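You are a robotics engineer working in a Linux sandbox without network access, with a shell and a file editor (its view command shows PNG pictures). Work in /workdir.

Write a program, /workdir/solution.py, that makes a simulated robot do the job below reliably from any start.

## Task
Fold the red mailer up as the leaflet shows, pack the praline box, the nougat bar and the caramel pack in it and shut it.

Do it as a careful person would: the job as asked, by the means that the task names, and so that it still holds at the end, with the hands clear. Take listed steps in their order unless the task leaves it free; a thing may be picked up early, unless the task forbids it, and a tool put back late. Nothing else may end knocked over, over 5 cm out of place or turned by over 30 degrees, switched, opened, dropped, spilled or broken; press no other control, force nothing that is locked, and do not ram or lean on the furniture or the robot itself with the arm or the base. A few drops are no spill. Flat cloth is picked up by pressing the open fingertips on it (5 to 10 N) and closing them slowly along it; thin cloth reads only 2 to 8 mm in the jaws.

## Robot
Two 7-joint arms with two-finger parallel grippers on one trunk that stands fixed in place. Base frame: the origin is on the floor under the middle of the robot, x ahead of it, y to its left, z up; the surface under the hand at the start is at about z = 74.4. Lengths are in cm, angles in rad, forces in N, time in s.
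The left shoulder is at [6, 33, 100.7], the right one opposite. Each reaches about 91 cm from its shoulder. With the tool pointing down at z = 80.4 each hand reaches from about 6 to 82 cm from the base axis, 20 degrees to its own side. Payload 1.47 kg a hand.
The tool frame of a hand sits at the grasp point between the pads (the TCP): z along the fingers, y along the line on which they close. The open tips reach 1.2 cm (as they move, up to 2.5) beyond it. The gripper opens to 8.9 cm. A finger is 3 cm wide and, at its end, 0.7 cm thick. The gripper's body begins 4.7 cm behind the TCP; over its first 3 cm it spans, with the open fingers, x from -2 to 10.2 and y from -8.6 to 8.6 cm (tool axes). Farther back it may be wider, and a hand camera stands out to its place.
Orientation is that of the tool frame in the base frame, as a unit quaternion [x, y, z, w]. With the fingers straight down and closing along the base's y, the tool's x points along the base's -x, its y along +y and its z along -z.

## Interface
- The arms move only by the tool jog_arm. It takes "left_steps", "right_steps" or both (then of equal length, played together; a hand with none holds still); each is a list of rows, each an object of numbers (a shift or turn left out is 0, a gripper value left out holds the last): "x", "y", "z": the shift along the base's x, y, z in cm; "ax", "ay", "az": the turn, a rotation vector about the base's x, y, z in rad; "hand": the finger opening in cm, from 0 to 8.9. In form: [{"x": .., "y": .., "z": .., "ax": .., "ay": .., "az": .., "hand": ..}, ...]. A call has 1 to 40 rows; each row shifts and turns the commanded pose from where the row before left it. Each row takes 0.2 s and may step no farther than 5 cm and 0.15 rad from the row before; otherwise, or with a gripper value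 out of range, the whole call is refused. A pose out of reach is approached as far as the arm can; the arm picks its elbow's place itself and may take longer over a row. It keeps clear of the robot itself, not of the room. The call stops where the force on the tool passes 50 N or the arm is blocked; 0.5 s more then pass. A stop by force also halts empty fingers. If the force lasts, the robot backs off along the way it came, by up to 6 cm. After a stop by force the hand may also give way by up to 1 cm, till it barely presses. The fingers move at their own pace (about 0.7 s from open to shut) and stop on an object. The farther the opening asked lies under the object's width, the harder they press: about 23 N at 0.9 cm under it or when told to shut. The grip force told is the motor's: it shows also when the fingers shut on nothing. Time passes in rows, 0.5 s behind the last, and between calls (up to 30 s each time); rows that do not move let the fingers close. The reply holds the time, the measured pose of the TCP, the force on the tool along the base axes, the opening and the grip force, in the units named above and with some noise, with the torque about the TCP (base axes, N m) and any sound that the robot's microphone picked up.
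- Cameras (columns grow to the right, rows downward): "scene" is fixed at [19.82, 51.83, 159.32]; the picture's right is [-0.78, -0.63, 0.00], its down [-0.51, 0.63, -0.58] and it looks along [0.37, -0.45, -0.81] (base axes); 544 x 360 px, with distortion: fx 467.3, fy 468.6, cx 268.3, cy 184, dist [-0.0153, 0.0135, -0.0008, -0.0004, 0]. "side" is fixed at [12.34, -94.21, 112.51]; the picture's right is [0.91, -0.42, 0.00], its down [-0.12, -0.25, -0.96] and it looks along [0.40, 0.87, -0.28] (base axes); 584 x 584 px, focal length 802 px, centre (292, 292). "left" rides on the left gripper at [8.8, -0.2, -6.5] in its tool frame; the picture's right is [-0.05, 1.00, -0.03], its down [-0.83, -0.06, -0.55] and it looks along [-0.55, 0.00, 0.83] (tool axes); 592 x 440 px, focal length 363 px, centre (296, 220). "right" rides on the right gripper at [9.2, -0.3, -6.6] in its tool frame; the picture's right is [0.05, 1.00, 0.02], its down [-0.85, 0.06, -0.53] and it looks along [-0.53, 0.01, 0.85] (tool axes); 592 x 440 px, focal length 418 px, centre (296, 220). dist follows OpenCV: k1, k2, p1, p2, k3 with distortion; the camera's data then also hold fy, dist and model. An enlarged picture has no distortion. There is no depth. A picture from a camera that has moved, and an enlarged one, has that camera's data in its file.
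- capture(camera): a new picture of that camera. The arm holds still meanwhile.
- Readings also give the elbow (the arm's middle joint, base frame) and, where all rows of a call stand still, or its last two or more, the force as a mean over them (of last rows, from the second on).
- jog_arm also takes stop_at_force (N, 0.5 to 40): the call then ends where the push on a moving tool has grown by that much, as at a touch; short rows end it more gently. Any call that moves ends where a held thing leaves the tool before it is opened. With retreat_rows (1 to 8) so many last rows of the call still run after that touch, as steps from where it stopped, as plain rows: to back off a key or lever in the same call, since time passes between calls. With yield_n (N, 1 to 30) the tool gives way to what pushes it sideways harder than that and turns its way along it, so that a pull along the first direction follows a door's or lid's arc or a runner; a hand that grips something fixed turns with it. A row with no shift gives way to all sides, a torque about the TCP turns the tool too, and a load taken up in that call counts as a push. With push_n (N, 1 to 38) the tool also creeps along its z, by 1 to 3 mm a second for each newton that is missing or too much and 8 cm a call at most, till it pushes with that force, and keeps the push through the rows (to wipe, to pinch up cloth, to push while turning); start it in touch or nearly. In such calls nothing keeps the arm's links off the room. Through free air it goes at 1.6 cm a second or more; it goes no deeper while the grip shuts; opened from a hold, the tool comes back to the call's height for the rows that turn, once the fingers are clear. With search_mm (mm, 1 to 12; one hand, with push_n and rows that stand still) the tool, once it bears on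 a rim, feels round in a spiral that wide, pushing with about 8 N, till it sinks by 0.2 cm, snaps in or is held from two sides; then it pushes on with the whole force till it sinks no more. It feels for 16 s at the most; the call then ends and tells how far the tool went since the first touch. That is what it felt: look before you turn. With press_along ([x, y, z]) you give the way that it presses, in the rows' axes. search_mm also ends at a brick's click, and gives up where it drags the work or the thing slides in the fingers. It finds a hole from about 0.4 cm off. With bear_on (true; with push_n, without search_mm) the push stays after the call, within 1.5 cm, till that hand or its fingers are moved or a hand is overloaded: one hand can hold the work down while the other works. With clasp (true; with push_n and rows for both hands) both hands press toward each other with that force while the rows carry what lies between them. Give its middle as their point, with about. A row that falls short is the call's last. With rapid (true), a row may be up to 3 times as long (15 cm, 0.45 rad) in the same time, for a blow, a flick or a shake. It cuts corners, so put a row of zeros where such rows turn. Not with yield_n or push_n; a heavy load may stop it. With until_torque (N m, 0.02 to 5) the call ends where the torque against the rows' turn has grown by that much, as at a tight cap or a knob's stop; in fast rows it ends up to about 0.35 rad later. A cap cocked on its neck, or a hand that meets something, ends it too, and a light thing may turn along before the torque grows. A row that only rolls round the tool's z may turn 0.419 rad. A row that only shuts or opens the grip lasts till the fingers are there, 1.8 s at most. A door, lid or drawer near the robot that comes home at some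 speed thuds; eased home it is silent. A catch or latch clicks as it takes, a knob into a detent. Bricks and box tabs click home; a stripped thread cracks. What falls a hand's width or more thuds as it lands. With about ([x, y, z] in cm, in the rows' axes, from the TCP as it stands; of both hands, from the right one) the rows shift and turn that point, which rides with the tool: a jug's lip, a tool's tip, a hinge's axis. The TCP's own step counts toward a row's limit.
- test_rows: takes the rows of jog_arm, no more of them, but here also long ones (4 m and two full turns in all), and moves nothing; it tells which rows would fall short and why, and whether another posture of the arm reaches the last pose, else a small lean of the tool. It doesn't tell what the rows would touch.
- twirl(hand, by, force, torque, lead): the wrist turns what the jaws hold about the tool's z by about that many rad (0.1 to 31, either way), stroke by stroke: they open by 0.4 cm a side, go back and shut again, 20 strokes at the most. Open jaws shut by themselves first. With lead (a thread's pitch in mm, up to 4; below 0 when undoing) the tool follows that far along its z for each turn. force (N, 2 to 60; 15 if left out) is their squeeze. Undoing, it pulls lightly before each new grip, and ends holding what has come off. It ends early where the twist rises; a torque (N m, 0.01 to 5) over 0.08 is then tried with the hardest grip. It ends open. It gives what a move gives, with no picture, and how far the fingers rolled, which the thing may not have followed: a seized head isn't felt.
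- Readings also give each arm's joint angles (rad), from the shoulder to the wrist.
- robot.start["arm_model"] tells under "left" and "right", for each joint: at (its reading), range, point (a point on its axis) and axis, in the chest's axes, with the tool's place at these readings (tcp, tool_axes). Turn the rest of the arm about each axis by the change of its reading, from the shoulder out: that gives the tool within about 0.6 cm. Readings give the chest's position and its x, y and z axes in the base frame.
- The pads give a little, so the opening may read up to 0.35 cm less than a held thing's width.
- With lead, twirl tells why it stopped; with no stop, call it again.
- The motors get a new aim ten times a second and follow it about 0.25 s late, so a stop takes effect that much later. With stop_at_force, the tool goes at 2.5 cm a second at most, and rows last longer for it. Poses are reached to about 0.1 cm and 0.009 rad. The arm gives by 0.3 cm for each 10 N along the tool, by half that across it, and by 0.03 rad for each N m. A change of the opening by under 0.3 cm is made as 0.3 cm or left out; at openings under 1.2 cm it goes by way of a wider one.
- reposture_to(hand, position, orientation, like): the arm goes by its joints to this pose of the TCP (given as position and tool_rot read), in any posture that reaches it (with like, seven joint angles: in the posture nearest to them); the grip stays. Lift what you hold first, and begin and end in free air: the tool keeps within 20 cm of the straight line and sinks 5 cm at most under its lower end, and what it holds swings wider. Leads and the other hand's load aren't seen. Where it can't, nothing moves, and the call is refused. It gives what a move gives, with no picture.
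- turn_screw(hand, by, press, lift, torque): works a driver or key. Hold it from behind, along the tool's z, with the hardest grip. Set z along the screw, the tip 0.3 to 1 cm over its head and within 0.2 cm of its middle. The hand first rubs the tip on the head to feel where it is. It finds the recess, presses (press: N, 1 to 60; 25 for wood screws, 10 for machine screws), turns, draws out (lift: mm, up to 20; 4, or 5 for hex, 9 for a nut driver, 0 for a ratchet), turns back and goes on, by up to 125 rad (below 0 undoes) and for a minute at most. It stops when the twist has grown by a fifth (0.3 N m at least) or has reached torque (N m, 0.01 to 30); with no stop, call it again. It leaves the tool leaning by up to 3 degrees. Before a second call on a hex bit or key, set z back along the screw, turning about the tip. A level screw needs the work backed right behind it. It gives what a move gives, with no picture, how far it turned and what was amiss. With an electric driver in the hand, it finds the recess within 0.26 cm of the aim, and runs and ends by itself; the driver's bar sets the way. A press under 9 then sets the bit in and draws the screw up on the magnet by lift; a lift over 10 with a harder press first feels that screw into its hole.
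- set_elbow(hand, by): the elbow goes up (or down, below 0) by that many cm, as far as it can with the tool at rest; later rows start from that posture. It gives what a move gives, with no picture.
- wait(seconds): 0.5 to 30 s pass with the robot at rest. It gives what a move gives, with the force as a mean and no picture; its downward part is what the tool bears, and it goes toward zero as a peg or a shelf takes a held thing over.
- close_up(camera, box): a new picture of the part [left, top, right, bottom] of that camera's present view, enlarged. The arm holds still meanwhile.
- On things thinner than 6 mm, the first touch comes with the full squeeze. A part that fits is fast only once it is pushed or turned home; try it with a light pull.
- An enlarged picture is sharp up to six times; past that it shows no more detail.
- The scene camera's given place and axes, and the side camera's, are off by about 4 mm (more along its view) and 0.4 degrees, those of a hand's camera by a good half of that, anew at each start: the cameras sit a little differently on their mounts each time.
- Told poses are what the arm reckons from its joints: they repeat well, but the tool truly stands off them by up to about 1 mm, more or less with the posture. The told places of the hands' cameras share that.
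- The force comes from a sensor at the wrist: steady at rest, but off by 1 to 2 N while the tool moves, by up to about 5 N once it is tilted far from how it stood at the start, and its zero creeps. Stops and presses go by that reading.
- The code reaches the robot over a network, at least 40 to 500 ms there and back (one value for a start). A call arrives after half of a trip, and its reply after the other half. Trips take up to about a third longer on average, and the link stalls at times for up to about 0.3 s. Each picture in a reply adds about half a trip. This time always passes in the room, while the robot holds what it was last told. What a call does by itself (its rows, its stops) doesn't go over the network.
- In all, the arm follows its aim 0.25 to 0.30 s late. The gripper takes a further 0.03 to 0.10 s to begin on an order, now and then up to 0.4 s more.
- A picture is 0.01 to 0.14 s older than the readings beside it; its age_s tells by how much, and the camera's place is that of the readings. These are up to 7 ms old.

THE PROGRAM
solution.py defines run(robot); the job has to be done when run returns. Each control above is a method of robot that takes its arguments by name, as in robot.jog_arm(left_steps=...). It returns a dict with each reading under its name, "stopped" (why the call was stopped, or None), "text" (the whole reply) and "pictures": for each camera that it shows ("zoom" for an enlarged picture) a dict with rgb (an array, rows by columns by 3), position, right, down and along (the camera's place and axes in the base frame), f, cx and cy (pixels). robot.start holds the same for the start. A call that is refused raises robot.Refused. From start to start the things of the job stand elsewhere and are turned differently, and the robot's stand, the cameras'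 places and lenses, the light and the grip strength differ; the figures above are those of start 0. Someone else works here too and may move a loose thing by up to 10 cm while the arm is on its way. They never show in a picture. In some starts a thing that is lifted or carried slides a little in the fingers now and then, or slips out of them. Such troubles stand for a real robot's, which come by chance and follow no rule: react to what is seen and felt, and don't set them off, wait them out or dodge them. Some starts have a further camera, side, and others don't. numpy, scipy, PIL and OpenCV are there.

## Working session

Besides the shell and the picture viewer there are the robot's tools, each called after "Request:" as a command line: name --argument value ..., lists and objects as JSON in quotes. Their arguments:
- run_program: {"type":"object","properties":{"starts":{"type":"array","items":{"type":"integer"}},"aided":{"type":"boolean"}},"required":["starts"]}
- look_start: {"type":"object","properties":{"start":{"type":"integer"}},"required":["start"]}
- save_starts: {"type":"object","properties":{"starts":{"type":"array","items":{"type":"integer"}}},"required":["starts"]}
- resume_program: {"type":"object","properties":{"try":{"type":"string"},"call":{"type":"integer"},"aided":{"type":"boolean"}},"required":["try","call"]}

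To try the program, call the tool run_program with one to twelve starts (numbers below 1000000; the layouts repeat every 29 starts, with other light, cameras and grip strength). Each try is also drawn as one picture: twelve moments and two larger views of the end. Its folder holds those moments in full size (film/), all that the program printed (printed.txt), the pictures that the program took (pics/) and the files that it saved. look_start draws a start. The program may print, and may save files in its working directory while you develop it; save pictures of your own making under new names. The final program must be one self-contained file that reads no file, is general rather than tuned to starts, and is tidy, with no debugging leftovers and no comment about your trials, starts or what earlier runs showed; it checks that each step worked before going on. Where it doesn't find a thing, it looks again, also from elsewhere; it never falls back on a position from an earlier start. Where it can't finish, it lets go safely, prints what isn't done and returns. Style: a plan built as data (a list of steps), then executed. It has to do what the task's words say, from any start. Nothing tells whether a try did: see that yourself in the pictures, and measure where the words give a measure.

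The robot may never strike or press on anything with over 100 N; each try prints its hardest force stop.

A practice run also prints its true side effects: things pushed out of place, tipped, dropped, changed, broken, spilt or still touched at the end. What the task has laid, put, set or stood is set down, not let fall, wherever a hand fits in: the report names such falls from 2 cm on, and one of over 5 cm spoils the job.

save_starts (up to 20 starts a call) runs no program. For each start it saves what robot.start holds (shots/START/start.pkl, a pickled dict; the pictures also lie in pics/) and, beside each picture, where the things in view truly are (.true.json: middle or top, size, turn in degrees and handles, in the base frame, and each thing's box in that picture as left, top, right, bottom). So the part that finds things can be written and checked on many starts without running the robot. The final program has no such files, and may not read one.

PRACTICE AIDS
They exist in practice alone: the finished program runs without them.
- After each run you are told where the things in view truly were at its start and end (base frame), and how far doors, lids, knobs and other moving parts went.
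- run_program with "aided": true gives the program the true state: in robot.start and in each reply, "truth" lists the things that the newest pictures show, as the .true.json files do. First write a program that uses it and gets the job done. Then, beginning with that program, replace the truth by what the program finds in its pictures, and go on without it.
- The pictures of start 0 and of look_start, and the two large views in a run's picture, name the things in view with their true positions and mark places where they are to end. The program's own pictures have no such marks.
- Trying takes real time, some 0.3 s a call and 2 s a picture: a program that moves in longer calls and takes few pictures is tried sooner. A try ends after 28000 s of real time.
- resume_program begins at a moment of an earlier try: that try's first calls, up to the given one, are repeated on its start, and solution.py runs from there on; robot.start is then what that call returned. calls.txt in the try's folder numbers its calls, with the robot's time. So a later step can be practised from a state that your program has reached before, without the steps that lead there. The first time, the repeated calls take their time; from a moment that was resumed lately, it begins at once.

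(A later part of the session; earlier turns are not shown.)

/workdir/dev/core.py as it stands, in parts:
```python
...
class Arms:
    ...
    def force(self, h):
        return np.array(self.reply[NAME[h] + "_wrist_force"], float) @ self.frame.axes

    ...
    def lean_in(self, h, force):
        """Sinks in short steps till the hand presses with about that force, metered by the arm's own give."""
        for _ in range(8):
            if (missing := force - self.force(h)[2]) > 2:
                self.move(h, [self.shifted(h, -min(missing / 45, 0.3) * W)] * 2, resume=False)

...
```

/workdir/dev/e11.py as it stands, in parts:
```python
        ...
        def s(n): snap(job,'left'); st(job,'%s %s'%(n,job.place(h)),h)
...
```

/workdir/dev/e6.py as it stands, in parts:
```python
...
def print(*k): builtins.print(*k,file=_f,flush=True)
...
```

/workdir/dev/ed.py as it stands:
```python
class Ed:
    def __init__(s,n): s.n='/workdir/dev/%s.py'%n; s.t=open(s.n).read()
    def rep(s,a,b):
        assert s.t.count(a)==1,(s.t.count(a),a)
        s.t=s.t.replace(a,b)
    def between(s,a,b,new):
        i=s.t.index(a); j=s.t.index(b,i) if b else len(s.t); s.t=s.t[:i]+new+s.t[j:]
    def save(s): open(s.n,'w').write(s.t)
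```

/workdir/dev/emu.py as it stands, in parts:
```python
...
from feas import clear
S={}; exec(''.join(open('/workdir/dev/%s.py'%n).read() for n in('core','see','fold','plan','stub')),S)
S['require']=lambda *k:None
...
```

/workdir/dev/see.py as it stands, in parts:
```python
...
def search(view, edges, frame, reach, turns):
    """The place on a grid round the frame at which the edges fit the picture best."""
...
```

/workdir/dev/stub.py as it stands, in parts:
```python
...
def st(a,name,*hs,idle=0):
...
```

```bash
cd /workdir && cat > /tmp/p.py <<'E'
import sys; sys.path.insert(0,'dev')
from ed import Ed
c=Ed('core')
c.rep('''        for _ in range(8):
            if (missing := force - self.force(h)[2]) > 2:''','''        for _ in range(18):
            if (missing := min(force - self.force(h)[2], 45 - np.linalg.norm(self.force(h)))) > 2:''')
c.save()
f=Ed('fold')
f.rep("    job.lean_in(h, 32)\n","    job.lean_in(h, 35)\n    st(job, 'final', h)\n")
f.save()
E
python3 /tmp/p.py; python3 dev/emu.py 3 | cut -c1-200; dev/mk
cat > dev/final.py <<'E'
import re
t=''.join(open('/workdir/dev/%s.py'%n).read() for n in('core','see','fold','plan'))
t=''.join(l for l in t.splitlines(True) if not re.match(r'\s*st\(',l))
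t=re.sub(r'\n+# -----','\n\n\n# -----',t)
assert not re.search(r'\bst\(',t)
open('/workdir/dev/final_solution.py','w').write(t)
print(len(t.splitlines()),'lines; long:',[i+1 for i,l in enumerate(t.splitlines()) if len(l)>120])
E
python3 dev/final.py; python3 -m pyflakes dev/final_solution.py
```

```text
3 (49.6, 13, 12) t=978 rep=68 {rlsw shift 1} {bbwr <52,14,15>} 
      
1307 lines; long: [199, 515]
python3.13: No module named pyflakes
```

Request:
run_program --starts '[61,64,66,68,69,71,72,88,91,94,96,99]' --aided true

```text
start 61: the program ran to its end; ended at 1123 s after 505 calls; force stops 0; side effects: none; picture: runs/082_start61/film.png
truly, at the start (base frame, cm): red mailer middle [49.6, 13.0, 73.8], turned -78.0 degrees; praline box middle [60.7, -12.6, 74.5], turned -121.0 degrees; red mailer inside top [50.0, 13.0, 74.0], turned -78.0 degrees; nougat bar middle [59.7, -27.4, 74.5], turned 31.0 degrees; caramel pack middle [37.2, -17.5, 74.4], turned 102.0 degrees; red mailer front wall middle [40.5, 11.0, 73.8], turned to 0.0 degrees (shut 90.0, open 0.0); red mailer right front ear middle [43.1, -0.4, 73.8], turned to -0.0 degrees (shut 90.0, open 0.0); red mailer left front ear middle [38.1, 22.3, 73.8], turned to -0.0 degrees (shut 90.0, open 0.0); red mailer right outer wall middle [52.4, 0.5, 73.8], turned to -0.0 degrees (shut 90.0, open 0.0); red mailer left outer wall middle [46.9, 25.5, 73.8], turned to -0.0 degrees (shut 90.0, open 0.0); red mailer back wall middle [58.8, 15.0, 73.8], turned to -0.0 degrees (shut 90.0, open 0.0); red mailer right wall top middle [53.2, -3.2, 73.8], turned to 0.0 degrees (shut 90.0, open 0.0); red mailer left wall top middle [46.0, 29.2, 73.8], turned to -0.0 degrees (shut 90.0,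 open 0.0); red mailer right back ear middle [61.1, 3.6, 73.8], turned to 0.0 degrees (shut 90.0, open 0.0); red mailer left back ear middle [56.1, 26.3, 73.8], turned to 0.0 degrees (shut 90.0, open 0.0); red mailer right inner wall middle [54.0, -6.9, 73.8], turned to 0.0 degrees (shut 90.0, open 0.0)
truly, at the end (base frame, cm): red mailer middle [50.6, 13.5, 73.8], turned -71.0 degrees; praline box middle [50.5, 13.3, 74.8], turned 19.0 degrees; red mailer inside top [51.0, 13.6, 74.0], turned -71.0 degrees; nougat bar middle [49.5, 13.0, 76.5], turned 108.0 degrees; caramel pack middle [49.5, 13.0, 78.1], turned 108.0 degrees; red mailer left wall top middle [47.7, 22.0, 80.7], turned to 90.7 degrees (shut 90.0, open 0.0); red mailer right wall top middle [53.5, 5.0, 80.7], turned to 91.5 degrees (shut 90.0, open 0.0); red mailer left outer wall middle [47.5, 22.3, 77.3], turned to 89.6 degrees (shut 90.0, open 0.0); red mailer right outer wall middle [53.6, 4.7, 77.3], turned to 89.6 degrees (shut 90.0, open 0.0); red mailer left lid wing middle [48.2, 20.9, 78.0], turned to 99.7 degrees (shut 90.0, open 0.0); red mailer right lid wing middle [53.2, 6.2, 78.0], turned to 100.6 degrees (shut 90.0, open 0.0); red mailer right front ear middle [50.4, 3.9, 77.2], turned to 89.5 degrees (shut 90.0, open 0.0); red mailer left front ear middle [44.5, 21.0, 77.2], turned to 89.5 degrees (shut 90.0, open 0.0); red mailer left inner wall middle [47.8, 21.7, 77.3], turned to 88.7 degrees (shut 90.0, open 0.0); red mailer right inner wall middle [53.4, 5.3, 77.3], turned to 87.9 degrees (shut 90.0, open 0.0); red mailer left back ear middle [50.7, 23.1, 77.1], turned to 89.5 degrees (shut 90.0, open 0.0)
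truly, parts that move: red mailer front wall turns from 90 (shut) to 0 (open) degrees: 0 at the start, 0 to 133 on the way, 89.4 at the end; red mailer right front ear turns from 90 (shut) to 0 (open) degrees: -0 at the start, -0 to 157.8 on the way, 89.5 at the end; red mailer left front ear turns from 90 (shut) to 0 (open) degrees: -0 at the start, -1.7 to 157.5 on the way, 89.5 at the end; red mailer right outer wall turns from 90 (shut) to 0 (open) degrees: -0 at the start, -4.3 to 90.5 on the way, 89.6 at the end; red mailer left outer wall turns from 90 (shut) to 0 (open) degrees: -0 at the start, -0 to 90.5 on the way, 89.6 at the end; red mailer back wall turns from 90 (shut) to 0 (open) degrees: -0 at the start, -0.1 to 131.8 on the way, 90.8 at the end; red mailer right wall top turns from 90 (shut) to 0 (open) degrees: 0 at the start, -1.2 to 93.6 on the way, 91.5 at the end; red mailer left wall top turns from 90 (shut) to 0 (open) degrees: -0 at the start, -2.1 to 93.2 on the way, 90.7 at the end
The mailer is folded, packed and shut.

start 64: the program ran to its end; ended at 1345 s after 548 calls; force stops 0; side effects: none; picture: runs/082_start64/film.png
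truly, at the start (base frame, cm): red mailer middle [44.1, 17.1, 74.1], turned -90.0 degrees; praline box middle [58.4, -10.4, 74.9], turned -49.0 degrees; red mailer inside top [44.5, 17.1, 74.3], turned -90.0 degrees; nougat bar middle [51.7, -18.9, 74.7], turned 2.0 degrees; caramel pack middle [35.3, -3.4, 74.9], turned -73.0 degrees; red mailer right inner wall middle [44.1, -3.3, 74.1], turned to 0.0 degrees (shut 90.0, open 0.0); red mailer left front ear middle [34.9, 28.7, 74.1], turned to -0.0 degrees (shut 90.0, open 0.0); red mailer left outer wall middle [44.1, 29.9, 74.1], turned to -0.0 degrees (shut 90.0, open 0.0); red mailer front wall middle [34.8, 17.1, 74.1], turned to 0.0 degrees (shut 90.0, open 0.0); red mailer right wall top middle [44.1, 0.5, 74.1], turned to 0.0 degrees (shut 90.0, open 0.0); red mailer left wall top middle [44.1, 33.6, 74.1], turned to 0.0 degrees (shut 90.0, open 0.0); red mailer left inner wall middle [44.1, 37.4, 74.1], turned to 0.0 degrees (shut 90.0, open 0.0); red mailer left back ear middle [53.4, 28.7, 74.1], turned to 0.0 degrees (shut 90.0, open 0.0); red mailer right outer wall middle [44.1, 4.3, 74.1], turned to -0.0 degrees (shut 90.0, open 0.0); red mailer back wall middle [53.5, 17.1, 74.1], turned to -0.0 degrees (shut 90.0, open 0.0); red mailer right front ear middle [34.9, 5.4, 74.1], turned to -0.0 degrees (shut 90.0, open 0.0)
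truly, at the end (base frame, cm): red mailer middle [45.4, 17.6, 74.1], turned -84.0 degrees; praline box middle [45.6, 17.6, 75.2], turned 6.0 degrees; nougat bar middle [44.2, 17.4, 76.9], turned -84.0 degrees; caramel pack middle [44.0, 17.6, 78.5], turned -85.0 degrees; red mailer left wall top middle [44.4, 26.6, 81.0], turned to 91.1 degrees (shut 90.0, open 0.0); red mailer right wall top middle [46.4, 8.7, 81.0], turned to 89.5 degrees (shut 90.0, open 0.0); red mailer left outer wall middle [44.4, 26.9, 77.6], turned to 89.6 degrees (shut 90.0, open 0.0); red mailer right outer wall middle [46.4, 8.3, 77.6], turned to 89.6 degrees (shut 90.0, open 0.0); red mailer left lid wing middle [44.7, 25.4, 78.3], turned to 99.6 degrees (shut 90.0, open 0.0); red mailer right lid wing middle [46.4, 9.9, 78.3], turned to 99.8 degrees (shut 90.0, open 0.0); red mailer left inner wall middle [44.4, 26.2, 77.6], turned to 88.3 degrees (shut 90.0, open 0.0); red mailer right inner wall middle [46.4, 9.1, 77.6], turned to 89.9 degrees (shut 90.0, open 0.0); red mailer lid middle [45.5, 17.6, 80.8], turned to 91.5 degrees (shut 90.0, open 0.0); gingerbread roof plank middle [41.5, 52.0, 74.4], turned -2.0 degrees; gingerbread roof plank middle [35.3, 52.1, 74.4], turned 2.0 degrees; gingerbread roof plank middle [47.7, 52.0, 74.4], turned 2.0 degrees
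truly, parts that move: red mailer right inner wall turns from 90 (shut) to 0 (open) degrees: 0 at the start, 0 to 130.7 on the way, 89.9 at the end; red mailer left front ear turns from 90 (shut) to 0 (open) degrees: -0 at the start, -1.7 to 158.1 on the way, 89.5 at the end; red mailer left outer wall turns from 90 (shut) to 0 (open) degrees: -0 at the start, -0 to 90.4 on the way, 89.6 at the end; red mailer front wall turns from 90 (shut) to 0 (open) degrees: 0 at the start, 0 to 132.5 on the way, 89.6 at the end; red mailer right wall top turns from 90 (shut) to 0 (open) degrees: 0 at the start, -3.1 to 91.8 on the way, 89.5 at the end; red mailer left wall top turns from 90 (shut) to 0 (open) degrees: 0 at the start, -1.3 to 93 on the way, 91.1 at the end; red mailer left inner wall turns from 90 (shut) to 0 (open) degrees: 0 at the start, 0 to 128.8 on the way, 88.3 at the end; red mailer left back ear turns from 90 (shut) to 0 (open) degrees: 0 at the start, 0 to 153.5 on the way, 89.5 at the end
Could not pack the praline box: something is in the hand's way
The mailer is folded, packed and shut.

start 66: the program ran to its end; ended at 1343 s after 646 calls; force stops 0; side effects: none; picture: runs/082_start66/film.png
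truly, at the start (base frame, cm): red mailer middle [51.7, 10.4, 74.6], turned -93.0 degrees; praline box middle [38.9, -9.1, 75.2], turned -106.0 degrees; red mailer inside top [52.1, 10.4, 74.7], turned -93.0 degrees; nougat bar middle [50.5, -26.7, 75.2], turned -151.0 degrees; caramel pack middle [65.0, -13.4, 75.3], turned 83.0 degrees; red mailer right inner wall middle [50.7, -9.9, 74.6], turned to 0.0 degrees (shut 90.0, open 0.0); red mailer front wall middle [42.3, 10.8, 74.6], turned to 0.0 degrees (shut 90.0, open 0.0); red mailer right wall top middle [50.9, -6.2, 74.6], turned to 0.0 degrees (shut 90.0, open 0.0); red mailer left front ear middle [43.0, 22.4, 74.6], turned to -0.0 degrees (shut 90.0, open 0.0); red mailer right front ear middle [41.9, -0.8, 74.6], turned to -0.0 degrees (shut 90.0, open 0.0); red mailer right outer wall middle [51.1, -2.4, 74.6], turned to -0.0 degrees (shut 90.0, open 0.0); red mailer left outer wall middle [52.2, 23.2, 74.6], turned to -0.0 degrees (shut 90.0, open 0.0); red mailer left wall top middle [52.4, 27.0, 74.6], turned to 0.0 degrees (shut 90.0, open 0.0); blue t-shirt middle [59.5, -53.4, 76.6], its own corners (two of the hem, then the upper outer ends) [[54.4, -55.7, 74.7], [59.9, -52.8, 74.6], [62.7, -59.5, 74.5], [55.1, -41.8, 74.6]], the middle of its top edge [64.0, -49.9, 74.6], 22% lying open; red mailer right back ear middle [60.3, -1.7, 74.6], turned to 0.0 degrees (shut 90.0, open 0.0); red mailer back wall middle [61.0, 10.0, 74.6], turned to -0.0 degrees (shut 90.0, open 0.0)
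truly, at the end (base frame, cm): red mailer middle [54.3, 9.8, 74.6], turned -84.0 degrees; caramel pack middle [65.0, -13.4, 75.3], turned 83.0 degrees; red mailer left wall top middle [53.2, 18.8, 81.5], turned to 90.5 degrees (shut 90.0, open 0.0); red mailer right wall top middle [55.3, 0.8, 81.5], turned to 90.1 degrees (shut 90.0, open 0.0); red mailer left lid wing middle [53.3, 17.4, 79.9], turned to 101.5 degrees (shut 90.0, open 0.0); red mailer right lid wing middle [55.0, 2.1, 79.9], turned to 99.6 degrees (shut 90.0, open 0.0); red mailer left outer wall middle [53.2, 19.1, 78.0], turned to 89.6 degrees (shut 90.0, open 0.0); red mailer left front ear middle [49.9, 18.4, 77.9], turned to 89.5 degrees (shut 90.0, open 0.0); red mailer right outer wall middle [55.3, 0.5, 78.0], turned to 89.6 degrees (shut 90.0, open 0.0); red mailer lid middle [54.6, 9.8, 82.4], turned to 81.2 degrees (shut 90.0, open 0.0); red mailer tuck flap middle [48.8, 9.2, 80.2], turned to 96.5 degrees (shut 90.0, open 0.0); red mailer front wall middle [48.3, 9.1, 78.0], turned to 89.0 degrees (shut 90.0, open 0.0); red mailer back wall middle [60.2, 10.5, 78.0], turned to 89.3 degrees (shut 90.0, open 0.0); gingerbread roof plank middle [43.6, 52.5, 74.8], turned -16.0 degrees; gingerbread roof plank middle [51.6, 54.2, 74.8], turned 2.0 degrees; gingerbread roof plank middle [57.8, 54.2, 74.8], turned -2.0 degrees
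truly, parts that move: red mailer right inner wall turns from 90 (shut) to 0 (open) degrees: 0 at the start, 0 to 131.1 on the way, 89 at the end; red mailer front wall turns from 90 (shut) to 0 (open) degrees: 0 at the start, 0 to 132.8 on the way, 89 at the end; red mailer right wall top turns from 90 (shut) to 0 (open) degrees: 0 at the start, -1.8 to 92.6 on the way, 90.1 at the end; red mailer left front ear turns from 90 (shut) to 0 (open) degrees: -0 at the start, -1.9 to 156.2 on the way, 89.5 at the end; red mailer right front ear turns from 90 (shut) to 0 (open) degrees: -0 at the start, -0 to 157.6 on the way, 89.5 at the end; red mailer right outer wall turns from 90 (shut) to 0 (open) degrees: -0 at the start, -5.2 to 90.5 on the way, 89.6 at the end; red mailer left outer wall turns from 90 (shut) to 0 (open) degrees: -0 at the start, -0 to 90.4 on the way, 89.6 at the end; red mailer left wall top turns from 90 (shut) to 0 (open) degrees: 0 at the start, -0.5 to 92.9 on the way, 90.5 at the end
Could not pack the nougat bar: it is not between the fingers
Could not shut the lid: the lid gapes
Could not shut the lid: the lid gapes
Could not shut the lid: the lid gapes
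Could not shut the lid: the lid gapes
Not done: shut the lid

start 68: the program ran to its end; ended at 981 s after 503 calls; force stops 0; side effects: none; picture: runs/082_start68/film.png
truly, at the start (base frame, cm): red mailer middle [37.6, 21.8, 73.4], turned -87.0 degrees; praline box middle [36.0, -10.8, 74.1], turned -85.0 degrees; red mailer inside top [38.0, 21.8, 73.5], turned -87.0 degrees; nougat bar middle [60.9, 0.9, 74.0], turned 125.0 degrees; caramel pack middle [45.7, -7.6, 74.1], turned 80.0 degrees; red mailer right inner wall middle [38.6, 1.5, 73.4], turned to 0.0 degrees (shut 90.0, open 0.0); red mailer right wall top middle [38.4, 5.2, 73.4], turned to 0.0 degrees (shut 90.0, open 0.0); red mailer right outer wall middle [38.2, 9.0, 73.4], turned to -0.0 degrees (shut 90.0, open 0.0); red mailer right back ear middle [47.4, 10.6, 73.4], turned to 0.0 degrees (shut 90.0, open 0.0); red mailer left outer wall middle [37.0, 34.6, 73.4], turned to -0.0 degrees (shut 90.0, open 0.0); red mailer back wall middle [47.0, 22.2, 73.4], turned to -0.0 degrees (shut 90.0, open 0.0); red mailer front wall middle [28.3, 21.3, 73.4], turned to 0.0 degrees (shut 90.0, open 0.0); red mailer left back ear middle [46.3, 33.8, 73.4], turned to 0.0 degrees (shut 90.0, open 0.0); red mailer left wall top middle [36.8, 38.3, 73.4], turned to 0.0 degrees (shut 90.0, open 0.0); red mailer left front ear middle [27.8, 33.0, 73.4], turned to -0.0 degrees (shut 90.0, open 0.0); red mailer right lid wing middle [56.7, 11.9, 73.4], turned to 0.0 degrees (shut 90.0, open 0.0)
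truly, at the end (base frame, cm): red mailer middle [40.0, 21.1, 73.4], turned -86.0 degrees; praline box middle [40.7, 21.0, 74.4], turned 4.0 degrees; red mailer inside top [40.4, 21.2, 73.5], turned -86.0 degrees; nougat bar middle [60.7, 0.8, 74.0], turned 124.0 degrees; caramel pack middle [45.7, -7.6, 74.1], turned 80.0 degrees; red mailer left lid wing middle [45.2, 32.3, 86.0], turned to 1.2 degrees (shut 90.0, open 0.0); red mailer right lid wing middle [47.0, 10.9, 86.0], turned to -1.3 degrees (shut 90.0, open 0.0); red mailer tuck flap middle [46.3, 21.6, 94.8], turned to -0.0 degrees (shut 90.0, open 0.0); red mailer left wall top middle [39.3, 30.1, 80.3], turned to 92.7 degrees (shut 90.0, open 0.0); red mailer right wall top middle [40.7, 12.1, 80.3], turned to 91.3 degrees (shut 90.0, open 0.0); red mailer lid middle [46.1, 21.6, 86.0], turned to -1.0 degrees (shut 90.0, open 0.0); red mailer left outer wall middle [39.3, 30.5, 76.9], turned to 89.6 degrees (shut 90.0, open 0.0); red mailer right outer wall middle [40.7, 11.8, 76.9], turned to 89.6 degrees (shut 90.0, open 0.0); red mailer left front ear middle [36.1, 29.9, 76.7], turned to 89.9 degrees (shut 90.0, open 0.0); red mailer left inner wall middle [39.3, 29.8, 76.9], turned to 86.7 degrees (shut 90.0, open 0.0); red mailer right front ear middle [37.4, 11.9, 76.7], turned to 89.5 degrees (shut 90.0, open 0.0)
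truly, parts that move: red mailer right inner wall turns from 90 (shut) to 0 (open) degrees: 0 at the start, 0 to 131.8 on the way, 88.1 at the end; red mailer right wall top turns from 90 (shut) to 0 (open) degrees: 0 at the start, -2.1 to 92.3 on the way, 91.3 at the end; red mailer right outer wall turns from 90 (shut) to 0 (open) degrees: -0 at the start, -4.3 to 90.5 on the way, 89.6 at the end; red mailer right back ear turns from 90 (shut) to 0 (open) degrees: 0 at the start, -3.9 to 152.8 on the way, 89.5 at the end; red mailer left outer wall turns from 90 (shut) to 0 (open) degrees: -0 at the start, -0.1 to 91.4 on the way, 89.6 at the end; red mailer back wall turns from 90 (shut) to 0 (open) degrees: -0 at the start, -0.1 to 132.3 on the way, 89.4 at the end; red mailer front wall turns from 90 (shut) to 0 (open) degrees: 0 at the start, 0 to 132.5 on the way, 89.8 at the end; red mailer left back ear turns from 90 (shut) to 0 (open) degrees: 0 at the start, 0 to 156.2 on the way, 89.8 at the end
Could not find the flat mailer: the views of the flat mailer do not agree
Could not pack the nougat bar: it does not go into the box
Could not pack the nougat bar: it does not go into the box
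Could not pack the nougat bar: it does not go into the box
Could not pack the nougat bar: it does not go into the box
Not done: pack the nougat bar; pack the caramel pack; fold the left wing in; fold the right wing in; shut the lid

start 69: the program ran to its end; ended at 1165 s after 528 calls; force stops 0; side effects: none; picture: runs/082_start69/film.png
truly, at the start (base frame, cm): red mailer middle [47.9, 18.8, 74.5], turned -93.0 degrees; praline box middle [46.0, -26.8, 75.2], turned 165.0 degrees; red mailer inside top [48.3, 18.8, 74.6], turned -93.0 degrees; nougat bar middle [68.4, -2.7, 75.2], turned -82.0 degrees; caramel pack middle [55.5, -12.3, 75.1], turned -72.0 degrees; red mailer right inner wall middle [46.7, -1.5, 74.5], turned to 0.0 degrees (shut 90.0, open 0.0); red mailer front wall middle [38.6, 19.4, 74.5], turned to 0.0 degrees (shut 90.0, open 0.0); red mailer right wall top middle [46.9, 2.2, 74.5], turned to 0.0 degrees (shut 90.0, open 0.0); red mailer left front ear middle [39.4, 31.0, 74.5], turned to -0.0 degrees (shut 90.0, open 0.0); red mailer right front ear middle [38.0, 7.7, 74.5], turned to -0.0 degrees (shut 90.0, open 0.0); red mailer left outer wall middle [48.7, 31.6, 74.5], turned to -0.0 degrees (shut 90.0, open 0.0); red mailer right outer wall middle [47.1, 6.0, 74.5], turned to -0.0 degrees (shut 90.0, open 0.0); red mailer back wall middle [57.3, 18.2, 74.5], turned to -0.0 degrees (shut 90.0, open 0.0); red mailer left wall top middle [48.9, 35.3, 74.5], turned to 0.0 degrees (shut 90.0, open 0.0); red mailer left back ear middle [57.8, 29.8, 74.5], turned to 0.0 degrees (shut 90.0, open 0.0); red mailer right back ear middle [56.4, 6.6, 74.5], turned to 0.0 degrees (shut 90.0, open 0.0)
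truly, at the end (base frame, cm): red mailer middle [49.7, 18.9, 74.5], turned -88.0 degrees; praline box middle [49.9, 18.8, 75.5], turned -179.0 degrees; nougat bar middle [48.5, 18.8, 77.2], turned -89.0 degrees; caramel pack middle [48.4, 18.8, 78.7], turned -89.0 degrees; red mailer left wall top middle [49.4, 27.9, 81.4], turned to 92.7 degrees (shut 90.0, open 0.0); red mailer right wall top middle [49.9, 9.9, 81.4], turned to 90.1 degrees (shut 90.0, open 0.0); red mailer left outer wall middle [49.4, 28.2, 78.0], turned to 89.6 degrees (shut 90.0, open 0.0); red mailer left lid wing middle [49.6, 26.6, 78.7], turned to 100.4 degrees (shut 90.0, open 0.0); red mailer right outer wall middle [49.9, 9.5, 78.0], turned to 89.6 degrees (shut 90.0, open 0.0); red mailer left inner wall middle [49.4, 27.5, 78.0], turned to 86.7 degrees (shut 90.0, open 0.0); red mailer right lid wing middle [50.1, 11.1, 78.7], turned to 100.0 degrees (shut 90.0, open 0.0); red mailer right inner wall middle [49.9, 10.2, 78.0], turned to 89.3 degrees (shut 90.0, open 0.0); red mailer left back ear middle [52.7, 28.0, 77.8], turned to 89.5 degrees (shut 90.0, open 0.0); red mailer lid middle [49.8, 18.9, 81.2], turned to 91.5 degrees (shut 90.0, open 0.0); gingerbread roof plank middle [57.3, 52.1, 74.7], turned -8.0 degrees; gingerbread roof plank middle [51.4, 55.4, 74.7], turned -4.0 degrees
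truly, parts that move: red mailer right inner wall turns from 90 (shut) to 0 (open) degrees: 0 at the start, 0 to 130.8 on the way, 89.3 at the end; red mailer front wall turns from 90 (shut) to 0 (open) degrees: 0 at the start, 0 to 132.8 on the way, 89.8 at the end; red mailer right wall top turns from 90 (shut) to 0 (open) degrees: 0 at the start, -3 to 92 on the way, 90.1 at the end; red mailer left front ear turns from 90 (shut) to 0 (open) degrees: -0 at the start, -2.2 to 157.3 on the way, 89.5 at the end; red mailer right front ear turns from 90 (shut) to 0 (open) degrees: -0 at the start, -0 to 156.1 on the way, 89.5 at the end; red mailer left outer wall turns from 90 (shut) to 0 (open) degrees: -0 at the start, -0 to 90.4 on the way, 89.6 at the end; red mailer right outer wall turns from 90 (shut) to 0 (open) degrees: -0 at the start, -6 to 90.5 on the way, 89.6 at the end; red mailer back wall turns from 90 (shut) to 0 (open) degrees: -0 at the start, -0.1 to 132.1 on the way, 90.6 at the end
Could not pack the caramel pack: it is not between the fingers
The mailer is folded, packed and shut.

start 71: the program ran to its end; ended at 1194 s after 533 calls; force stops 0; side effects: none; picture: runs/082_start71/film.png
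truly, at the start (base frame, cm): red mailer middle [52.0, 21.2, 74.4], turned -92.0 degrees; praline box middle [45.1, -19.2, 75.1], turned 54.0 degrees; red mailer inside top [52.4, 21.2, 74.5], turned -92.0 degrees; nougat bar middle [70.5, -15.1, 75.0], turned -138.0 degrees; caramel pack middle [67.4, -3.7, 75.0], turned -66.0 degrees; red mailer front wall middle [42.7, 21.6, 74.4], turned to 0.0 degrees (shut 90.0, open 0.0); red mailer left front ear middle [43.2, 33.2, 74.4], turned to -0.0 degrees (shut 90.0, open 0.0); red mailer left outer wall middle [52.5, 34.0, 74.4], turned to -0.0 degrees (shut 90.0, open 0.0); red mailer left wall top middle [52.6, 37.8, 74.4], turned to 0.0 degrees (shut 90.0, open 0.0); red mailer back wall middle [61.4, 20.9, 74.4], turned to -0.0 degrees (shut 90.0, open 0.0); red mailer right front ear middle [42.3, 10.0, 74.4], turned to -0.0 degrees (shut 90.0, open 0.0); red mailer left back ear middle [61.6, 32.5, 74.4], turned to 0.0 degrees (shut 90.0, open 0.0); red mailer left inner wall middle [52.7, 41.5, 74.4], turned to 0.0 degrees (shut 90.0, open 0.0); red mailer right outer wall middle [51.5, 8.4, 74.4], turned to -0.0 degrees (shut 90.0, open 0.0); red mailer right wall top middle [51.4, 4.7, 74.4], turned to 0.0 degrees (shut 90.0, open 0.0); red mailer right back ear middle [60.8, 9.3, 74.4], turned to 0.0 degrees (shut 90.0, open 0.0)
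truly, at the end (base frame, cm): nougat bar middle [52.9, 21.4, 77.0], turned -88.0 degrees; caramel pack middle [53.0, 21.5, 78.6], turned -89.0 degrees; red mailer left wall top middle [53.7, 30.6, 81.3], turned to 91.0 degrees (shut 90.0, open 0.0); red mailer right wall top middle [54.6, 12.5, 81.3], turned to 90.1 degrees (shut 90.0, open 0.0); red mailer left outer wall middle [53.7, 30.9, 77.9], turned to 89.6 degrees (shut 90.0, open 0.0); red mailer right outer wall middle [54.6, 12.2, 77.9], turned to 89.6 degrees (shut 90.0, open 0.0); red mailer left lid wing middle [53.9, 29.2, 78.5], turned to 101.3 degrees (shut 90.0, open 0.0); red mailer right lid wing middle [54.7, 13.8, 78.5], turned to 100.0 degrees (shut 90.0, open 0.0); red mailer left inner wall middle [53.8, 30.2, 77.9], turned to 88.4 degrees (shut 90.0, open 0.0); red mailer right inner wall middle [54.5, 12.9, 77.9], turned to 89.3 degrees (shut 90.0, open 0.0); red mailer lid middle [54.2, 21.5, 81.1], turned to 91.5 degrees (shut 90.0, open 0.0); gingerbread roof plank middle [50.2, 58.8, 74.7], turned 1.0 degrees; red mailer front wall middle [48.2, 21.3, 77.8], turned to 89.4 degrees (shut 90.0, open 0.0); red mailer tuck flap middle [48.5, 21.3, 77.7], turned to 88.1 degrees (shut 90.0, open 0.0); gingerbread roof plank middle [42.8, 59.0, 74.7], turned -4.0 degrees; gingerbread roof plank middle [56.0, 61.3, 74.7], turned 0.0 degrees
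truly, parts that move: red mailer front wall turns from 90 (shut) to 0 (open) degrees: 0 at the start, 0 to 132.6 on the way, 89.4 at the end; red mailer left front ear turns from 90 (shut) to 0 (open) degrees: -0 at the start, -2.2 to 158.2 on the way, 89.5 at the end; red mailer left outer wall turns from 90 (shut) to 0 (open) degrees: -0 at the start, -0 to 90.4 on the way, 89.6 at the end; red mailer left wall top turns from 90 (shut) to 0 (open) degrees: 0 at the start, -1.3 to 92.7 on the way, 91 at the end; red mailer back wall turns from 90 (shut) to 0 (open) degrees: -0 at the start, -0.1 to 132.4 on the way, 90.8 at the end; red mailer right front ear turns from 90 (shut) to 0 (open) degrees: -0 at the start, -0 to 157.6 on the way, 89.5 at the end; red mailer left back ear turns from 90 (shut) to 0 (open) degrees: 0 at the start, 0 to 155.3 on the way, 89.5 at the end; red mailer left inner wall turns from 90 (shut) to 0 (open) degrees: 0 at the start, 0 to 124.3 on the way, 88.4 at the end
Could not pack the caramel pack: stopped in row 15 (right hand): the held thing left the tool; the commanded pose is now the measured one
The mailer is folded, packed and shut.

start 72: the program ran to its end; ended at 1115 s after 522 calls; force stops 0; side effects: none; picture: runs/082_start72/film.png
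truly, at the start (base frame, cm): red mailer middle [36.1, 13.7, 74.6], turned -112.0 degrees; praline box middle [29.7, -34.5, 75.4], turned -36.0 degrees; red mailer inside top [36.4, 13.5, 74.8], turned -112.0 degrees; nougat bar middle [44.9, -24.4, 75.3], turned 84.0 degrees; caramel pack middle [51.7, -12.7, 75.3], turned 26.0 degrees; red mailer back wall middle [44.8, 10.2, 74.6], turned to -0.0 degrees (shut 90.0, open 0.0); red mailer right outer wall middle [31.3, 1.8, 74.6], turned to -0.0 degrees (shut 90.0, open 0.0); red mailer right back ear middle [40.3, -0.6, 74.6], turned to 0.0 degrees (shut 90.0, open 0.0); red mailer front wall middle [27.4, 17.1, 74.6], turned to 0.0 degrees (shut 90.0, open 0.0); red mailer right wall top middle [29.9, -1.8, 74.6], turned to 0.0 degrees (shut 90.0, open 0.0); red mailer right lid wing middle [49.3, -3.2, 74.6], turned to 0.0 degrees (shut 90.0, open 0.0); red mailer right front ear middle [23.2, 6.2, 74.6], turned to -0.0 degrees (shut 90.0, open 0.0); red mailer lid middle [53.3, 6.8, 74.6], turned to -0.0 degrees (shut 90.0, open 0.0); red mailer left back ear middle [48.9, 21.1, 74.6], turned to 0.0 degrees (shut 90.0, open 0.0); red mailer left outer wall middle [40.8, 25.6, 74.6], turned to -0.0 degrees (shut 90.0, open 0.0); red mailer right inner wall middle [28.6, -5.2, 74.6], turned to 0.0 degrees (shut 90.0, open 0.0)
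truly, at the end (base frame, cm): red mailer middle [36.3, 12.5, 74.6], turned -106.0 degrees; praline box middle [36.3, 12.3, 75.7], turned 163.0 degrees; red mailer inside top [36.6, 12.4, 74.8], turned -106.0 degrees; nougat bar middle [35.1, 12.9, 77.4], turned 73.0 degrees; caramel pack middle [34.9, 12.6, 79.0], turned -107.0 degrees; red mailer left wall top middle [38.8, 21.2, 81.5], turned to 91.2 degrees (shut 90.0, open 0.0); red mailer right wall top middle [33.7, 3.9, 81.5], turned to 91.9 degrees (shut 90.0, open 0.0); red mailer left outer wall middle [38.9, 21.5, 78.1], turned to 89.6 degrees (shut 90.0, open 0.0); red mailer right outer wall middle [33.6, 3.6, 78.1], turned to 89.6 degrees (shut 90.0, open 0.0); red mailer left lid wing middle [38.6, 19.9, 78.8], turned to 101.0 degrees (shut 90.0, open 0.0); red mailer right front ear middle [30.6, 4.8, 78.0], turned to 89.5 degrees (shut 90.0, open 0.0); red mailer right lid wing middle [34.2, 5.0, 78.8], turned to 99.7 degrees (shut 90.0, open 0.0); red mailer left inner wall middle [38.7, 20.8, 78.1], turned to 88.2 degrees (shut 90.0, open 0.0); red mailer left front ear middle [35.7, 22.1, 78.0], turned to 89.5 degrees (shut 90.0, open 0.0); red mailer right inner wall middle [33.8, 4.2, 78.1], turned to 87.5 degrees (shut 90.0, open 0.0); red mailer left back ear middle [41.9, 20.3, 77.9], turned to 89.5 degrees (shut 90.0, open 0.0)
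truly, parts that move: red mailer back wall turns from 90 (shut) to 0 (open) degrees: -0 at the start, -0.1 to 132.1 on the way, 90.5 at the end; red mailer right outer wall turns from 90 (shut) to 0 (open) degrees: -0 at the start, -4.6 to 90.5 on the way, 89.6 at the end; red mailer right back ear turns from 90 (shut) to 0 (open) degrees: 0 at the start, 0 to 152.8 on the way, 89.5 at the end; red mailer front wall turns from 90 (shut) to 0 (open) degrees: 0 at the start, 0 to 133 on the way, 89.8 at the end; red mailer right wall top turns from 90 (shut) to 0 (open) degrees: 0 at the start, -3 to 94 on the way, 91.9 at the end; red mailer right lid wing turns from 90 (shut) to 0 (open) degrees: 0 at the start, -7.1 to 167 on the way, 99.7 at the end; red mailer right front ear turns from 90 (shut) to 0 (open) degrees: -0 at the start, -0 to 157.2 on the way, 89.5 at the end; red mailer lid turns from 90 (shut) to 0 (open) degrees: -0 at the start, -11.5 to 91.5 on the way, 91.5 at the end
The mailer is folded, packed and shut.

start 88: the program ran to its end; ended at 1164 s after 531 calls; force stops 0; side effects: none; picture: runs/082_start88/film.png
truly, at the start (base frame, cm): red mailer middle [34.1, 10.9, 74.7], turned -120.0 degrees; praline box middle [35.2, -31.4, 75.3], turned 97.0 degrees; red mailer inside top [34.4, 10.7, 74.8], turned -120.0 degrees; nougat bar middle [24.6, -20.0, 75.4], turned 69.0 degrees; caramel pack middle [48.3, -24.3, 75.3], turned 127.0 degrees; blue t-shirt middle [44.0, -61.7, 76.7], its own corners (two of the hem, then the upper outer ends) [[38.9, -63.9, 74.8], [44.4, -61.1, 74.7], [47.1, -67.9, 74.6], [39.8, -50.1, 74.7]], the middle of its top edge [48.6, -58.3, 74.7], 22% lying open; red mailer back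 wall middle [42.2, 6.2, 74.7], turned to -0.0 degrees (shut 90.0, open 0.0); red mailer right back ear middle [36.1, -3.8, 74.7], turned to 0.0 degrees (shut 90.0, open 0.0); red mailer lid middle [50.1, 1.5, 74.7], turned to -0.0 degrees (shut 90.0, open 0.0); red mailer right outer wall middle [27.6, -0.1, 74.7], turned to -0.0 degrees (shut 90.0, open 0.0); red mailer right lid wing middle [44.6, -7.8, 74.7], turned to 0.0 degrees (shut 90.0, open 0.0); red mailer left back ear middle [47.9, 16.3, 74.7], turned to 0.0 degrees (shut 90.0, open 0.0); red mailer right wall top middle [25.7, -3.4, 74.7], turned to 0.0 degrees (shut 90.0, open 0.0); red mailer front wall middle [26.1, 15.6, 74.7], turned to 0.0 degrees (shut 90.0, open 0.0); red mailer left lid wing middle [55.5, 10.8, 74.7], turned to 0.0 degrees (shut 90.0, open 0.0); red mailer left outer wall middle [40.6, 21.9, 74.7], turned to -0.0 degrees (shut 90.0, open 0.0)
truly, at the end (base frame, cm): red mailer middle [42.4, 6.4, 74.7], turned -101.0 degrees; praline box middle [42.3, 6.3, 75.6], turned 169.0 degrees; red mailer inside top [42.8, 6.3, 74.8], turned -101.0 degrees; nougat bar middle [41.0, 6.5, 77.3], turned 79.0 degrees; caramel pack middle [40.9, 6.6, 79.0], turned 78.0 degrees; red mailer left wall top middle [44.1, 15.2, 81.6], turned to 92.8 degrees (shut 90.0, open 0.0); red mailer right wall top middle [40.6, -2.5, 81.6], turned to 91.2 degrees (shut 90.0, open 0.0); red mailer left outer wall middle [44.2, 15.5, 78.2], turned to 89.6 degrees (shut 90.0, open 0.0); red mailer left lid wing middle [44.1, 13.9, 78.9], turned to 100.3 degrees (shut 90.0, open 0.0); red mailer right outer wall middle [40.5, -2.8, 78.2], turned to 89.6 degrees (shut 90.0, open 0.0); red mailer left front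 ear middle [40.9, 15.8, 78.0], turned to 89.5 degrees (shut 90.0, open 0.0); red mailer right lid wing middle [41.0, -1.3, 78.9], turned to 100.0 degrees (shut 90.0, open 0.0); red mailer left inner wall middle [44.1, 14.8, 78.2], turned to 86.6 degrees (shut 90.0, open 0.0); red mailer right front ear middle [37.4, -1.8, 78.0], turned to 89.5 degrees (shut 90.0, open 0.0); red mailer right inner wall middle [40.7, -2.1, 78.2], turned to 88.2 degrees (shut 90.0, open 0.0); red mailer left back ear middle [47.3, 14.6, 78.0], turned to 89.5 degrees (shut 90.0, open 0.0)
truly, parts that move: red mailer back wall turns from 90 (shut) to 0 (open) degrees: -0 at the start, -0.1 to 132 on the way, 90.4 at the end; red mailer right back ear turns from 90 (shut) to 0 (open) degrees: 0 at the start, 0 to 152.4 on the way, 89.5 at the end; red mailer lid turns from 90 (shut) to 0 (open) degrees: -0 at the start, -9.9 to 91.5 on the way, 91.5 at the end; red mailer right outer wall turns from 90 (shut) to 0 (open) degrees: -0 at the start, -3.9 to 90.5 on the way, 89.6 at the end; red mailer right lid wing turns from 90 (shut) to 0 (open) degrees: 0 at the start, -5 to 167.7 on the way, 100 at the end; red mailer left back ear turns from 90 (shut) to 0 (open) degrees: 0 at the start, -2.9 to 153.1 on the way, 89.5 at the end; red mailer right wall top turns from 90 (shut) to 0 (open) degrees: 0 at the start, -1.3 to 93.2 on the way, 91.2 at the end; red mailer front wall turns from 90 (shut) to 0 (open) degrees: 0 at the start, 0 to 132.9 on the way, 89.9 at the end
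The mailer is folded, packed and shut.

start 91: the program ran to its end; ended at 1143 s after 534 calls; force stops 0; side effects: none; picture: runs/082_start91/film.png
truly, at the start (base frame, cm): red mailer middle [56.7, 24.1, 74.5], turned -137.0 degrees; praline box middle [46.6, -4.7, 75.2], turned 89.0 degrees; red mailer inside top [57.0, 23.8, 74.7], turned -137.0 degrees; nougat bar middle [72.8, -9.5, 75.1], turned -125.0 degrees; caramel pack middle [54.9, -19.4, 75.1], turned 171.0 degrees; red mailer right front ear middle [41.9, 22.8, 74.5], turned to -0.0 degrees (shut 90.0, open 0.0); red mailer right outer wall middle [47.4, 15.3, 74.5], turned to -0.0 degrees (shut 90.0, open 0.0); red mailer right wall top middle [44.6, 12.7, 74.5], turned to 0.0 degrees (shut 90.0, open 0.0); red mailer right inner wall middle [41.9, 10.1, 74.5], turned to 0.0 degrees (shut 90.0, open 0.0); red mailer front wall middle [50.3, 30.8, 74.5], turned to 0.0 degrees (shut 90.0, open 0.0); red mailer right back ear middle [54.5, 9.4, 74.5], turned to 0.0 degrees (shut 90.0, open 0.0); red mailer back wall middle [63.1, 17.2, 74.5], turned to -0.0 degrees (shut 90.0, open 0.0); red mailer left front ear middle [58.8, 38.7, 74.5], turned to -0.0 degrees (shut 90.0, open 0.0); red mailer right lid wing middle [61.6, 3.2, 74.5], turned to 0.0 degrees (shut 90.0, open 0.0); red mailer left outer wall middle [66.0, 32.8, 74.5], turned to -0.0 degrees (shut 90.0, open 0.0); red mailer lid middle [69.4, 10.6, 74.5], turned to -0.0 degrees (shut 90.0, open 0.0)
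truly, at the end (base frame, cm): red mailer middle [54.9, 20.0, 74.5], turned -102.0 degrees; praline box middle [55.1, 19.9, 75.5], turned 167.0 degrees; red mailer inside top [55.3, 19.9, 74.7], turned -102.0 degrees; nougat bar middle [53.7, 20.1, 77.0], turned -103.0 degrees; caramel pack middle [53.7, 20.2, 78.5], turned 77.0 degrees; red mailer left wall top middle [56.8, 28.8, 81.4], turned to 92.5 degrees (shut 90.0, open 0.0); red mailer right wall top middle [53.0, 11.2, 81.4], turned to 88.2 degrees (shut 90.0, open 0.0); red mailer left outer wall middle [56.9, 29.2, 78.0], turned to 89.6 degrees (shut 90.0, open 0.0); red mailer right outer wall middle [52.9, 10.9, 78.0], turned to 89.6 degrees (shut 90.0, open 0.0); red mailer left lid wing middle [56.6, 27.5, 78.7], turned to 101.3 degrees (shut 90.0, open 0.0); red mailer right front ear middle [49.7, 11.9, 77.9], turned to 89.5 degrees (shut 90.0, open 0.0); red mailer right lid wing middle [53.4, 12.4, 78.7], turned to 100.4 degrees (shut 90.0, open 0.0); red mailer left front ear middle [53.6, 29.5, 77.9], turned to 89.5 degrees (shut 90.0, open 0.0); red mailer left inner wall middle [56.7, 28.5, 78.0], turned to 86.9 degrees (shut 90.0, open 0.0); red mailer right inner wall middle [53.0, 11.6, 78.1], turned to 91.2 degrees (shut 90.0, open 0.0); red mailer left back ear middle [59.9, 28.1, 77.8], turned to 89.5 degrees (shut 90.0, open 0.0)
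truly, parts that move: red mailer right front ear turns from 90 (shut) to 0 (open) degrees: -0 at the start, -0 to 157.5 on the way, 89.5 at the end; red mailer right outer wall turns from 90 (shut) to 0 (open) degrees: -0 at the start, -6 to 90.5 on the way, 89.6 at the end; red mailer right wall top turns from 90 (shut) to 0 (open) degrees: 0 at the start, -3 to 90.3 on the way, 88.2 at the end; red mailer right inner wall turns from 90 (shut) to 0 (open) degrees: 0 at the start, 0 to 131.5 on the way, 91.2 at the end; red mailer front wall turns from 90 (shut) to 0 (open) degrees: 0 at the start, 0 to 132.6 on the way, 89.4 at the end; red mailer right back ear turns from 90 (shut) to 0 (open) degrees: 0 at the start, -3.7 to 153.3 on the way, 89.5 at the end; red mailer back wall turns from 90 (shut) to 0 (open) degrees: -0 at the start, -0.1 to 132.2 on the way, 90.8 at the end; red mailer left front ear turns from 90 (shut) to 0 (open) degrees: -0 at the start, -2.2 to 156.9 on the way, 89.5 at the end
The mailer is folded, packed and shut.

start 94: the program ran to its end; ended at 1283 s after 555 calls; force stops 0; side effects: none; picture: runs/082_start94/film.png
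truly, at the start (base frame, cm): red mailer middle [48.7, 26.7, 73.2], turned -82.0 degrees; praline box middle [47.1, -16.4, 74.0], turned -89.0 degrees; red mailer inside top [49.1, 26.7, 73.4], turned -82.0 degrees; nougat bar middle [62.8, 4.1, 73.9], turned 7.0 degrees; caramel pack middle [73.6, -7.8, 73.9], turned 136.0 degrees; red mailer front wall middle [39.5, 25.4, 73.2], turned to 0.0 degrees (shut 90.0, open 0.0); red mailer right front ear middle [41.2, 13.9, 73.2], turned to -0.0 degrees (shut 90.0, open 0.0); red mailer right outer wall middle [50.5, 14.0, 73.2], turned to -0.0 degrees (shut 90.0, open 0.0); red mailer right wall top middle [51.0, 10.2, 73.2], turned to 0.0 degrees (shut 90.0, open 0.0); red mailer left front ear middle [38.0, 36.9, 73.2], turned to -0.0 degrees (shut 90.0, open 0.0); red mailer back wall middle [58.0, 28.0, 73.2], turned to -0.0 degrees (shut 90.0, open 0.0); red mailer left outer wall middle [47.0, 39.4, 73.2], turned to -0.0 degrees (shut 90.0, open 0.0); red mailer right back ear middle [59.5, 16.4, 73.2], turned to 0.0 degrees (shut 90.0, open 0.0); red mailer right inner wall middle [51.6, 6.6, 73.2], turned to 0.0 degrees (shut 90.0, open 0.0); red mailer left wall top middle [46.4, 43.1, 73.2], turned to 0.0 degrees (shut 90.0, open 0.0); red mailer left back ear middle [56.3, 39.5, 73.2], turned to 0.0 degrees (shut 90.0, open 0.0)
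truly, at the end (base frame, cm): red mailer middle [49.7, 27.2, 73.2], turned -79.0 degrees; nougat bar middle [48.4, 26.9, 76.0], turned 101.0 degrees; red mailer left wall top middle [48.0, 36.1, 80.1], turned to 91.9 degrees (shut 90.0, open 0.0); red mailer right wall top middle [51.4, 18.4, 80.2], turned to 89.4 degrees (shut 90.0, open 0.0); red mailer left outer wall middle [47.9, 36.4, 76.7], turned to 89.6 degrees (shut 90.0, open 0.0); red mailer right outer wall middle [51.5, 18.1, 76.7], turned to 89.6 degrees (shut 90.0, open 0.0); red mailer left lid wing middle [48.4, 34.9, 77.4], turned to 100.6 degrees (shut 90.0, open 0.0); red mailer right lid wing middle [51.3, 19.7, 77.4], turned to 100.6 degrees (shut 90.0, open 0.0); red mailer left inner wall middle [48.0, 35.7, 76.7], turned to 87.5 degrees (shut 90.0, open 0.0); red mailer right inner wall middle [51.3, 18.8, 76.8], turned to 90.0 degrees (shut 90.0, open 0.0); gingerbread roof plank middle [42.9, 58.5, 73.5], turned 4.0 degrees; red mailer lid middle [49.7, 27.3, 79.9], turned to 91.5 degrees (shut 90.0, open 0.0); gingerbread roof plank middle [49.0, 60.4, 73.5], turned 8.0 degrees; gingerbread roof plank middle [36.2, 62.7, 73.5], turned 13.0 degrees; gingerbread roof plank middle [55.1, 61.0, 73.5], turned 4.0 degrees; red mailer front wall middle [43.9, 26.1, 76.7], turned to 89.4 degrees (shut 90.0, open 0.0)
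truly, parts that move: red mailer front wall turns from 90 (shut) to 0 (open) degrees: 0 at the start, 0 to 132.5 on the way, 89.4 at the end; red mailer right front ear turns from 90 (shut) to 0 (open) degrees: -0 at the start, -0 to 157.1 on the way, 89.5 at the end; red mailer right outer wall turns from 90 (shut) to 0 (open) degrees: -0 at the start, -5.6 to 90.5 on the way, 89.6 at the end; red mailer right wall top turns from 90 (shut) to 0 (open) degrees: 0 at the start, -3.1 to 91.5 on the way, 89.4 at the end; red mailer left front ear turns from 90 (shut) to 0 (open) degrees: -0 at the start, -2 to 157.7 on the way, 89.5 at the end; red mailer back wall turns from 90 (shut) to 0 (open) degrees: -0 at the start, -0.1 to 132.3 on the way, 90.8 at the end; red mailer left outer wall turns from 90 (shut) to 0 (open) degrees: -0 at the start, -0 to 90.4 on the way, 89.6 at the end; red mailer right back ear turns from 90 (shut) to 0 (open) degrees: 0 at the start, -3.7 to 153.4 on the way, 89.5 at the end
Could not pack the praline box: stopped in row 40 (right hand): the held thing left the tool; the commanded pose is now the measured one
Could not pack the caramel pack: it is not between the fingers
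The mailer is folded, packed and shut.

start 96: the program ran to its end; ended at 1122 s after 525 calls; force stops 0; side effects: none; picture: runs/082_start96/film.png
truly, at the start (base frame, cm): red mailer middle [43.8, 24.8, 74.6], turned -71.0 degrees; praline box middle [62.9, -10.2, 75.2], turned -171.0 degrees; red mailer inside top [44.2, 25.0, 74.7], turned -71.0 degrees; nougat bar middle [42.9, -5.2, 75.2], turned -174.0 degrees; caramel pack middle [37.4, -23.4, 75.2], turned -169.0 degrees; red mailer back wall middle [52.7, 27.8, 74.6], turned to -0.0 degrees (shut 90.0, open 0.0); red mailer right inner wall middle [50.2, 5.6, 74.6], turned to 0.0 degrees (shut 90.0, open 0.0); red mailer left outer wall middle [39.7, 37.0, 74.6], turned to -0.0 degrees (shut 90.0, open 0.0); red mailer left back ear middle [48.8, 38.8, 74.6], turned to 0.0 degrees (shut 90.0, open 0.0); red mailer front wall middle [35.0, 21.9, 74.6], turned to 0.0 degrees (shut 90.0, open 0.0); red mailer right outer wall middle [47.9, 12.7, 74.6], turned to -0.0 degrees (shut 90.0, open 0.0); red mailer left wall top middle [38.5, 40.6, 74.6], turned to 0.0 degrees (shut 90.0, open 0.0); red mailer right back ear middle [56.2, 16.7, 74.6], turned to 0.0 degrees (shut 90.0, open 0.0); red mailer right wall top middle [49.1, 9.1, 74.6], turned to 0.0 degrees (shut 90.0, open 0.0); red mailer left front ear middle [31.4, 32.9, 74.6], turned to -0.0 degrees (shut 90.0, open 0.0); red mailer lid middle [61.4, 30.7, 74.6], turned to -0.0 degrees (shut 90.0, open 0.0)
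truly, at the end (base frame, cm): red mailer middle [45.0, 24.7, 74.6], turned -69.0 degrees; praline box middle [45.3, 24.6, 75.5], turned -160.0 degrees; nougat bar middle [43.9, 24.0, 77.1], turned 110.0 degrees; caramel pack middle [43.9, 24.0, 78.7], turned 111.0 degrees; red mailer left wall top middle [41.7, 33.1, 81.5], turned to 91.9 degrees (shut 90.0, open 0.0); red mailer right wall top middle [48.2, 16.3, 81.5], turned to 88.8 degrees (shut 90.0, open 0.0); red mailer left outer wall middle [41.6, 33.4, 78.0], turned to 89.6 degrees (shut 90.0, open 0.0); red mailer left lid wing middle [42.3, 32.0, 78.7], turned to 99.8 degrees (shut 90.0, open 0.0); red mailer right outer wall middle [48.4, 16.0, 78.0], turned to 89.6 degrees (shut 90.0, open 0.0); red mailer left inner wall middle [41.9, 32.8, 78.1], turned to 87.5 degrees (shut 90.0, open 0.0); red mailer right lid wing middle [47.9, 17.5, 78.7], turned to 99.6 degrees (shut 90.0, open 0.0); red mailer right inner wall middle [48.1, 16.7, 78.1], turned to 90.6 degrees (shut 90.0, open 0.0); gingerbread roof plank middle [33.8, 55.5, 74.8], turned -1.0 degrees; red mailer lid middle [45.0, 24.7, 81.2], turned to 91.5 degrees (shut 90.0, open 0.0); gingerbread roof plank middle [41.8, 56.1, 74.8], turned -6.0 degrees; red mailer front wall middle [39.4, 22.6, 78.0], turned to 89.4 degrees (shut 90.0, open 0.0)
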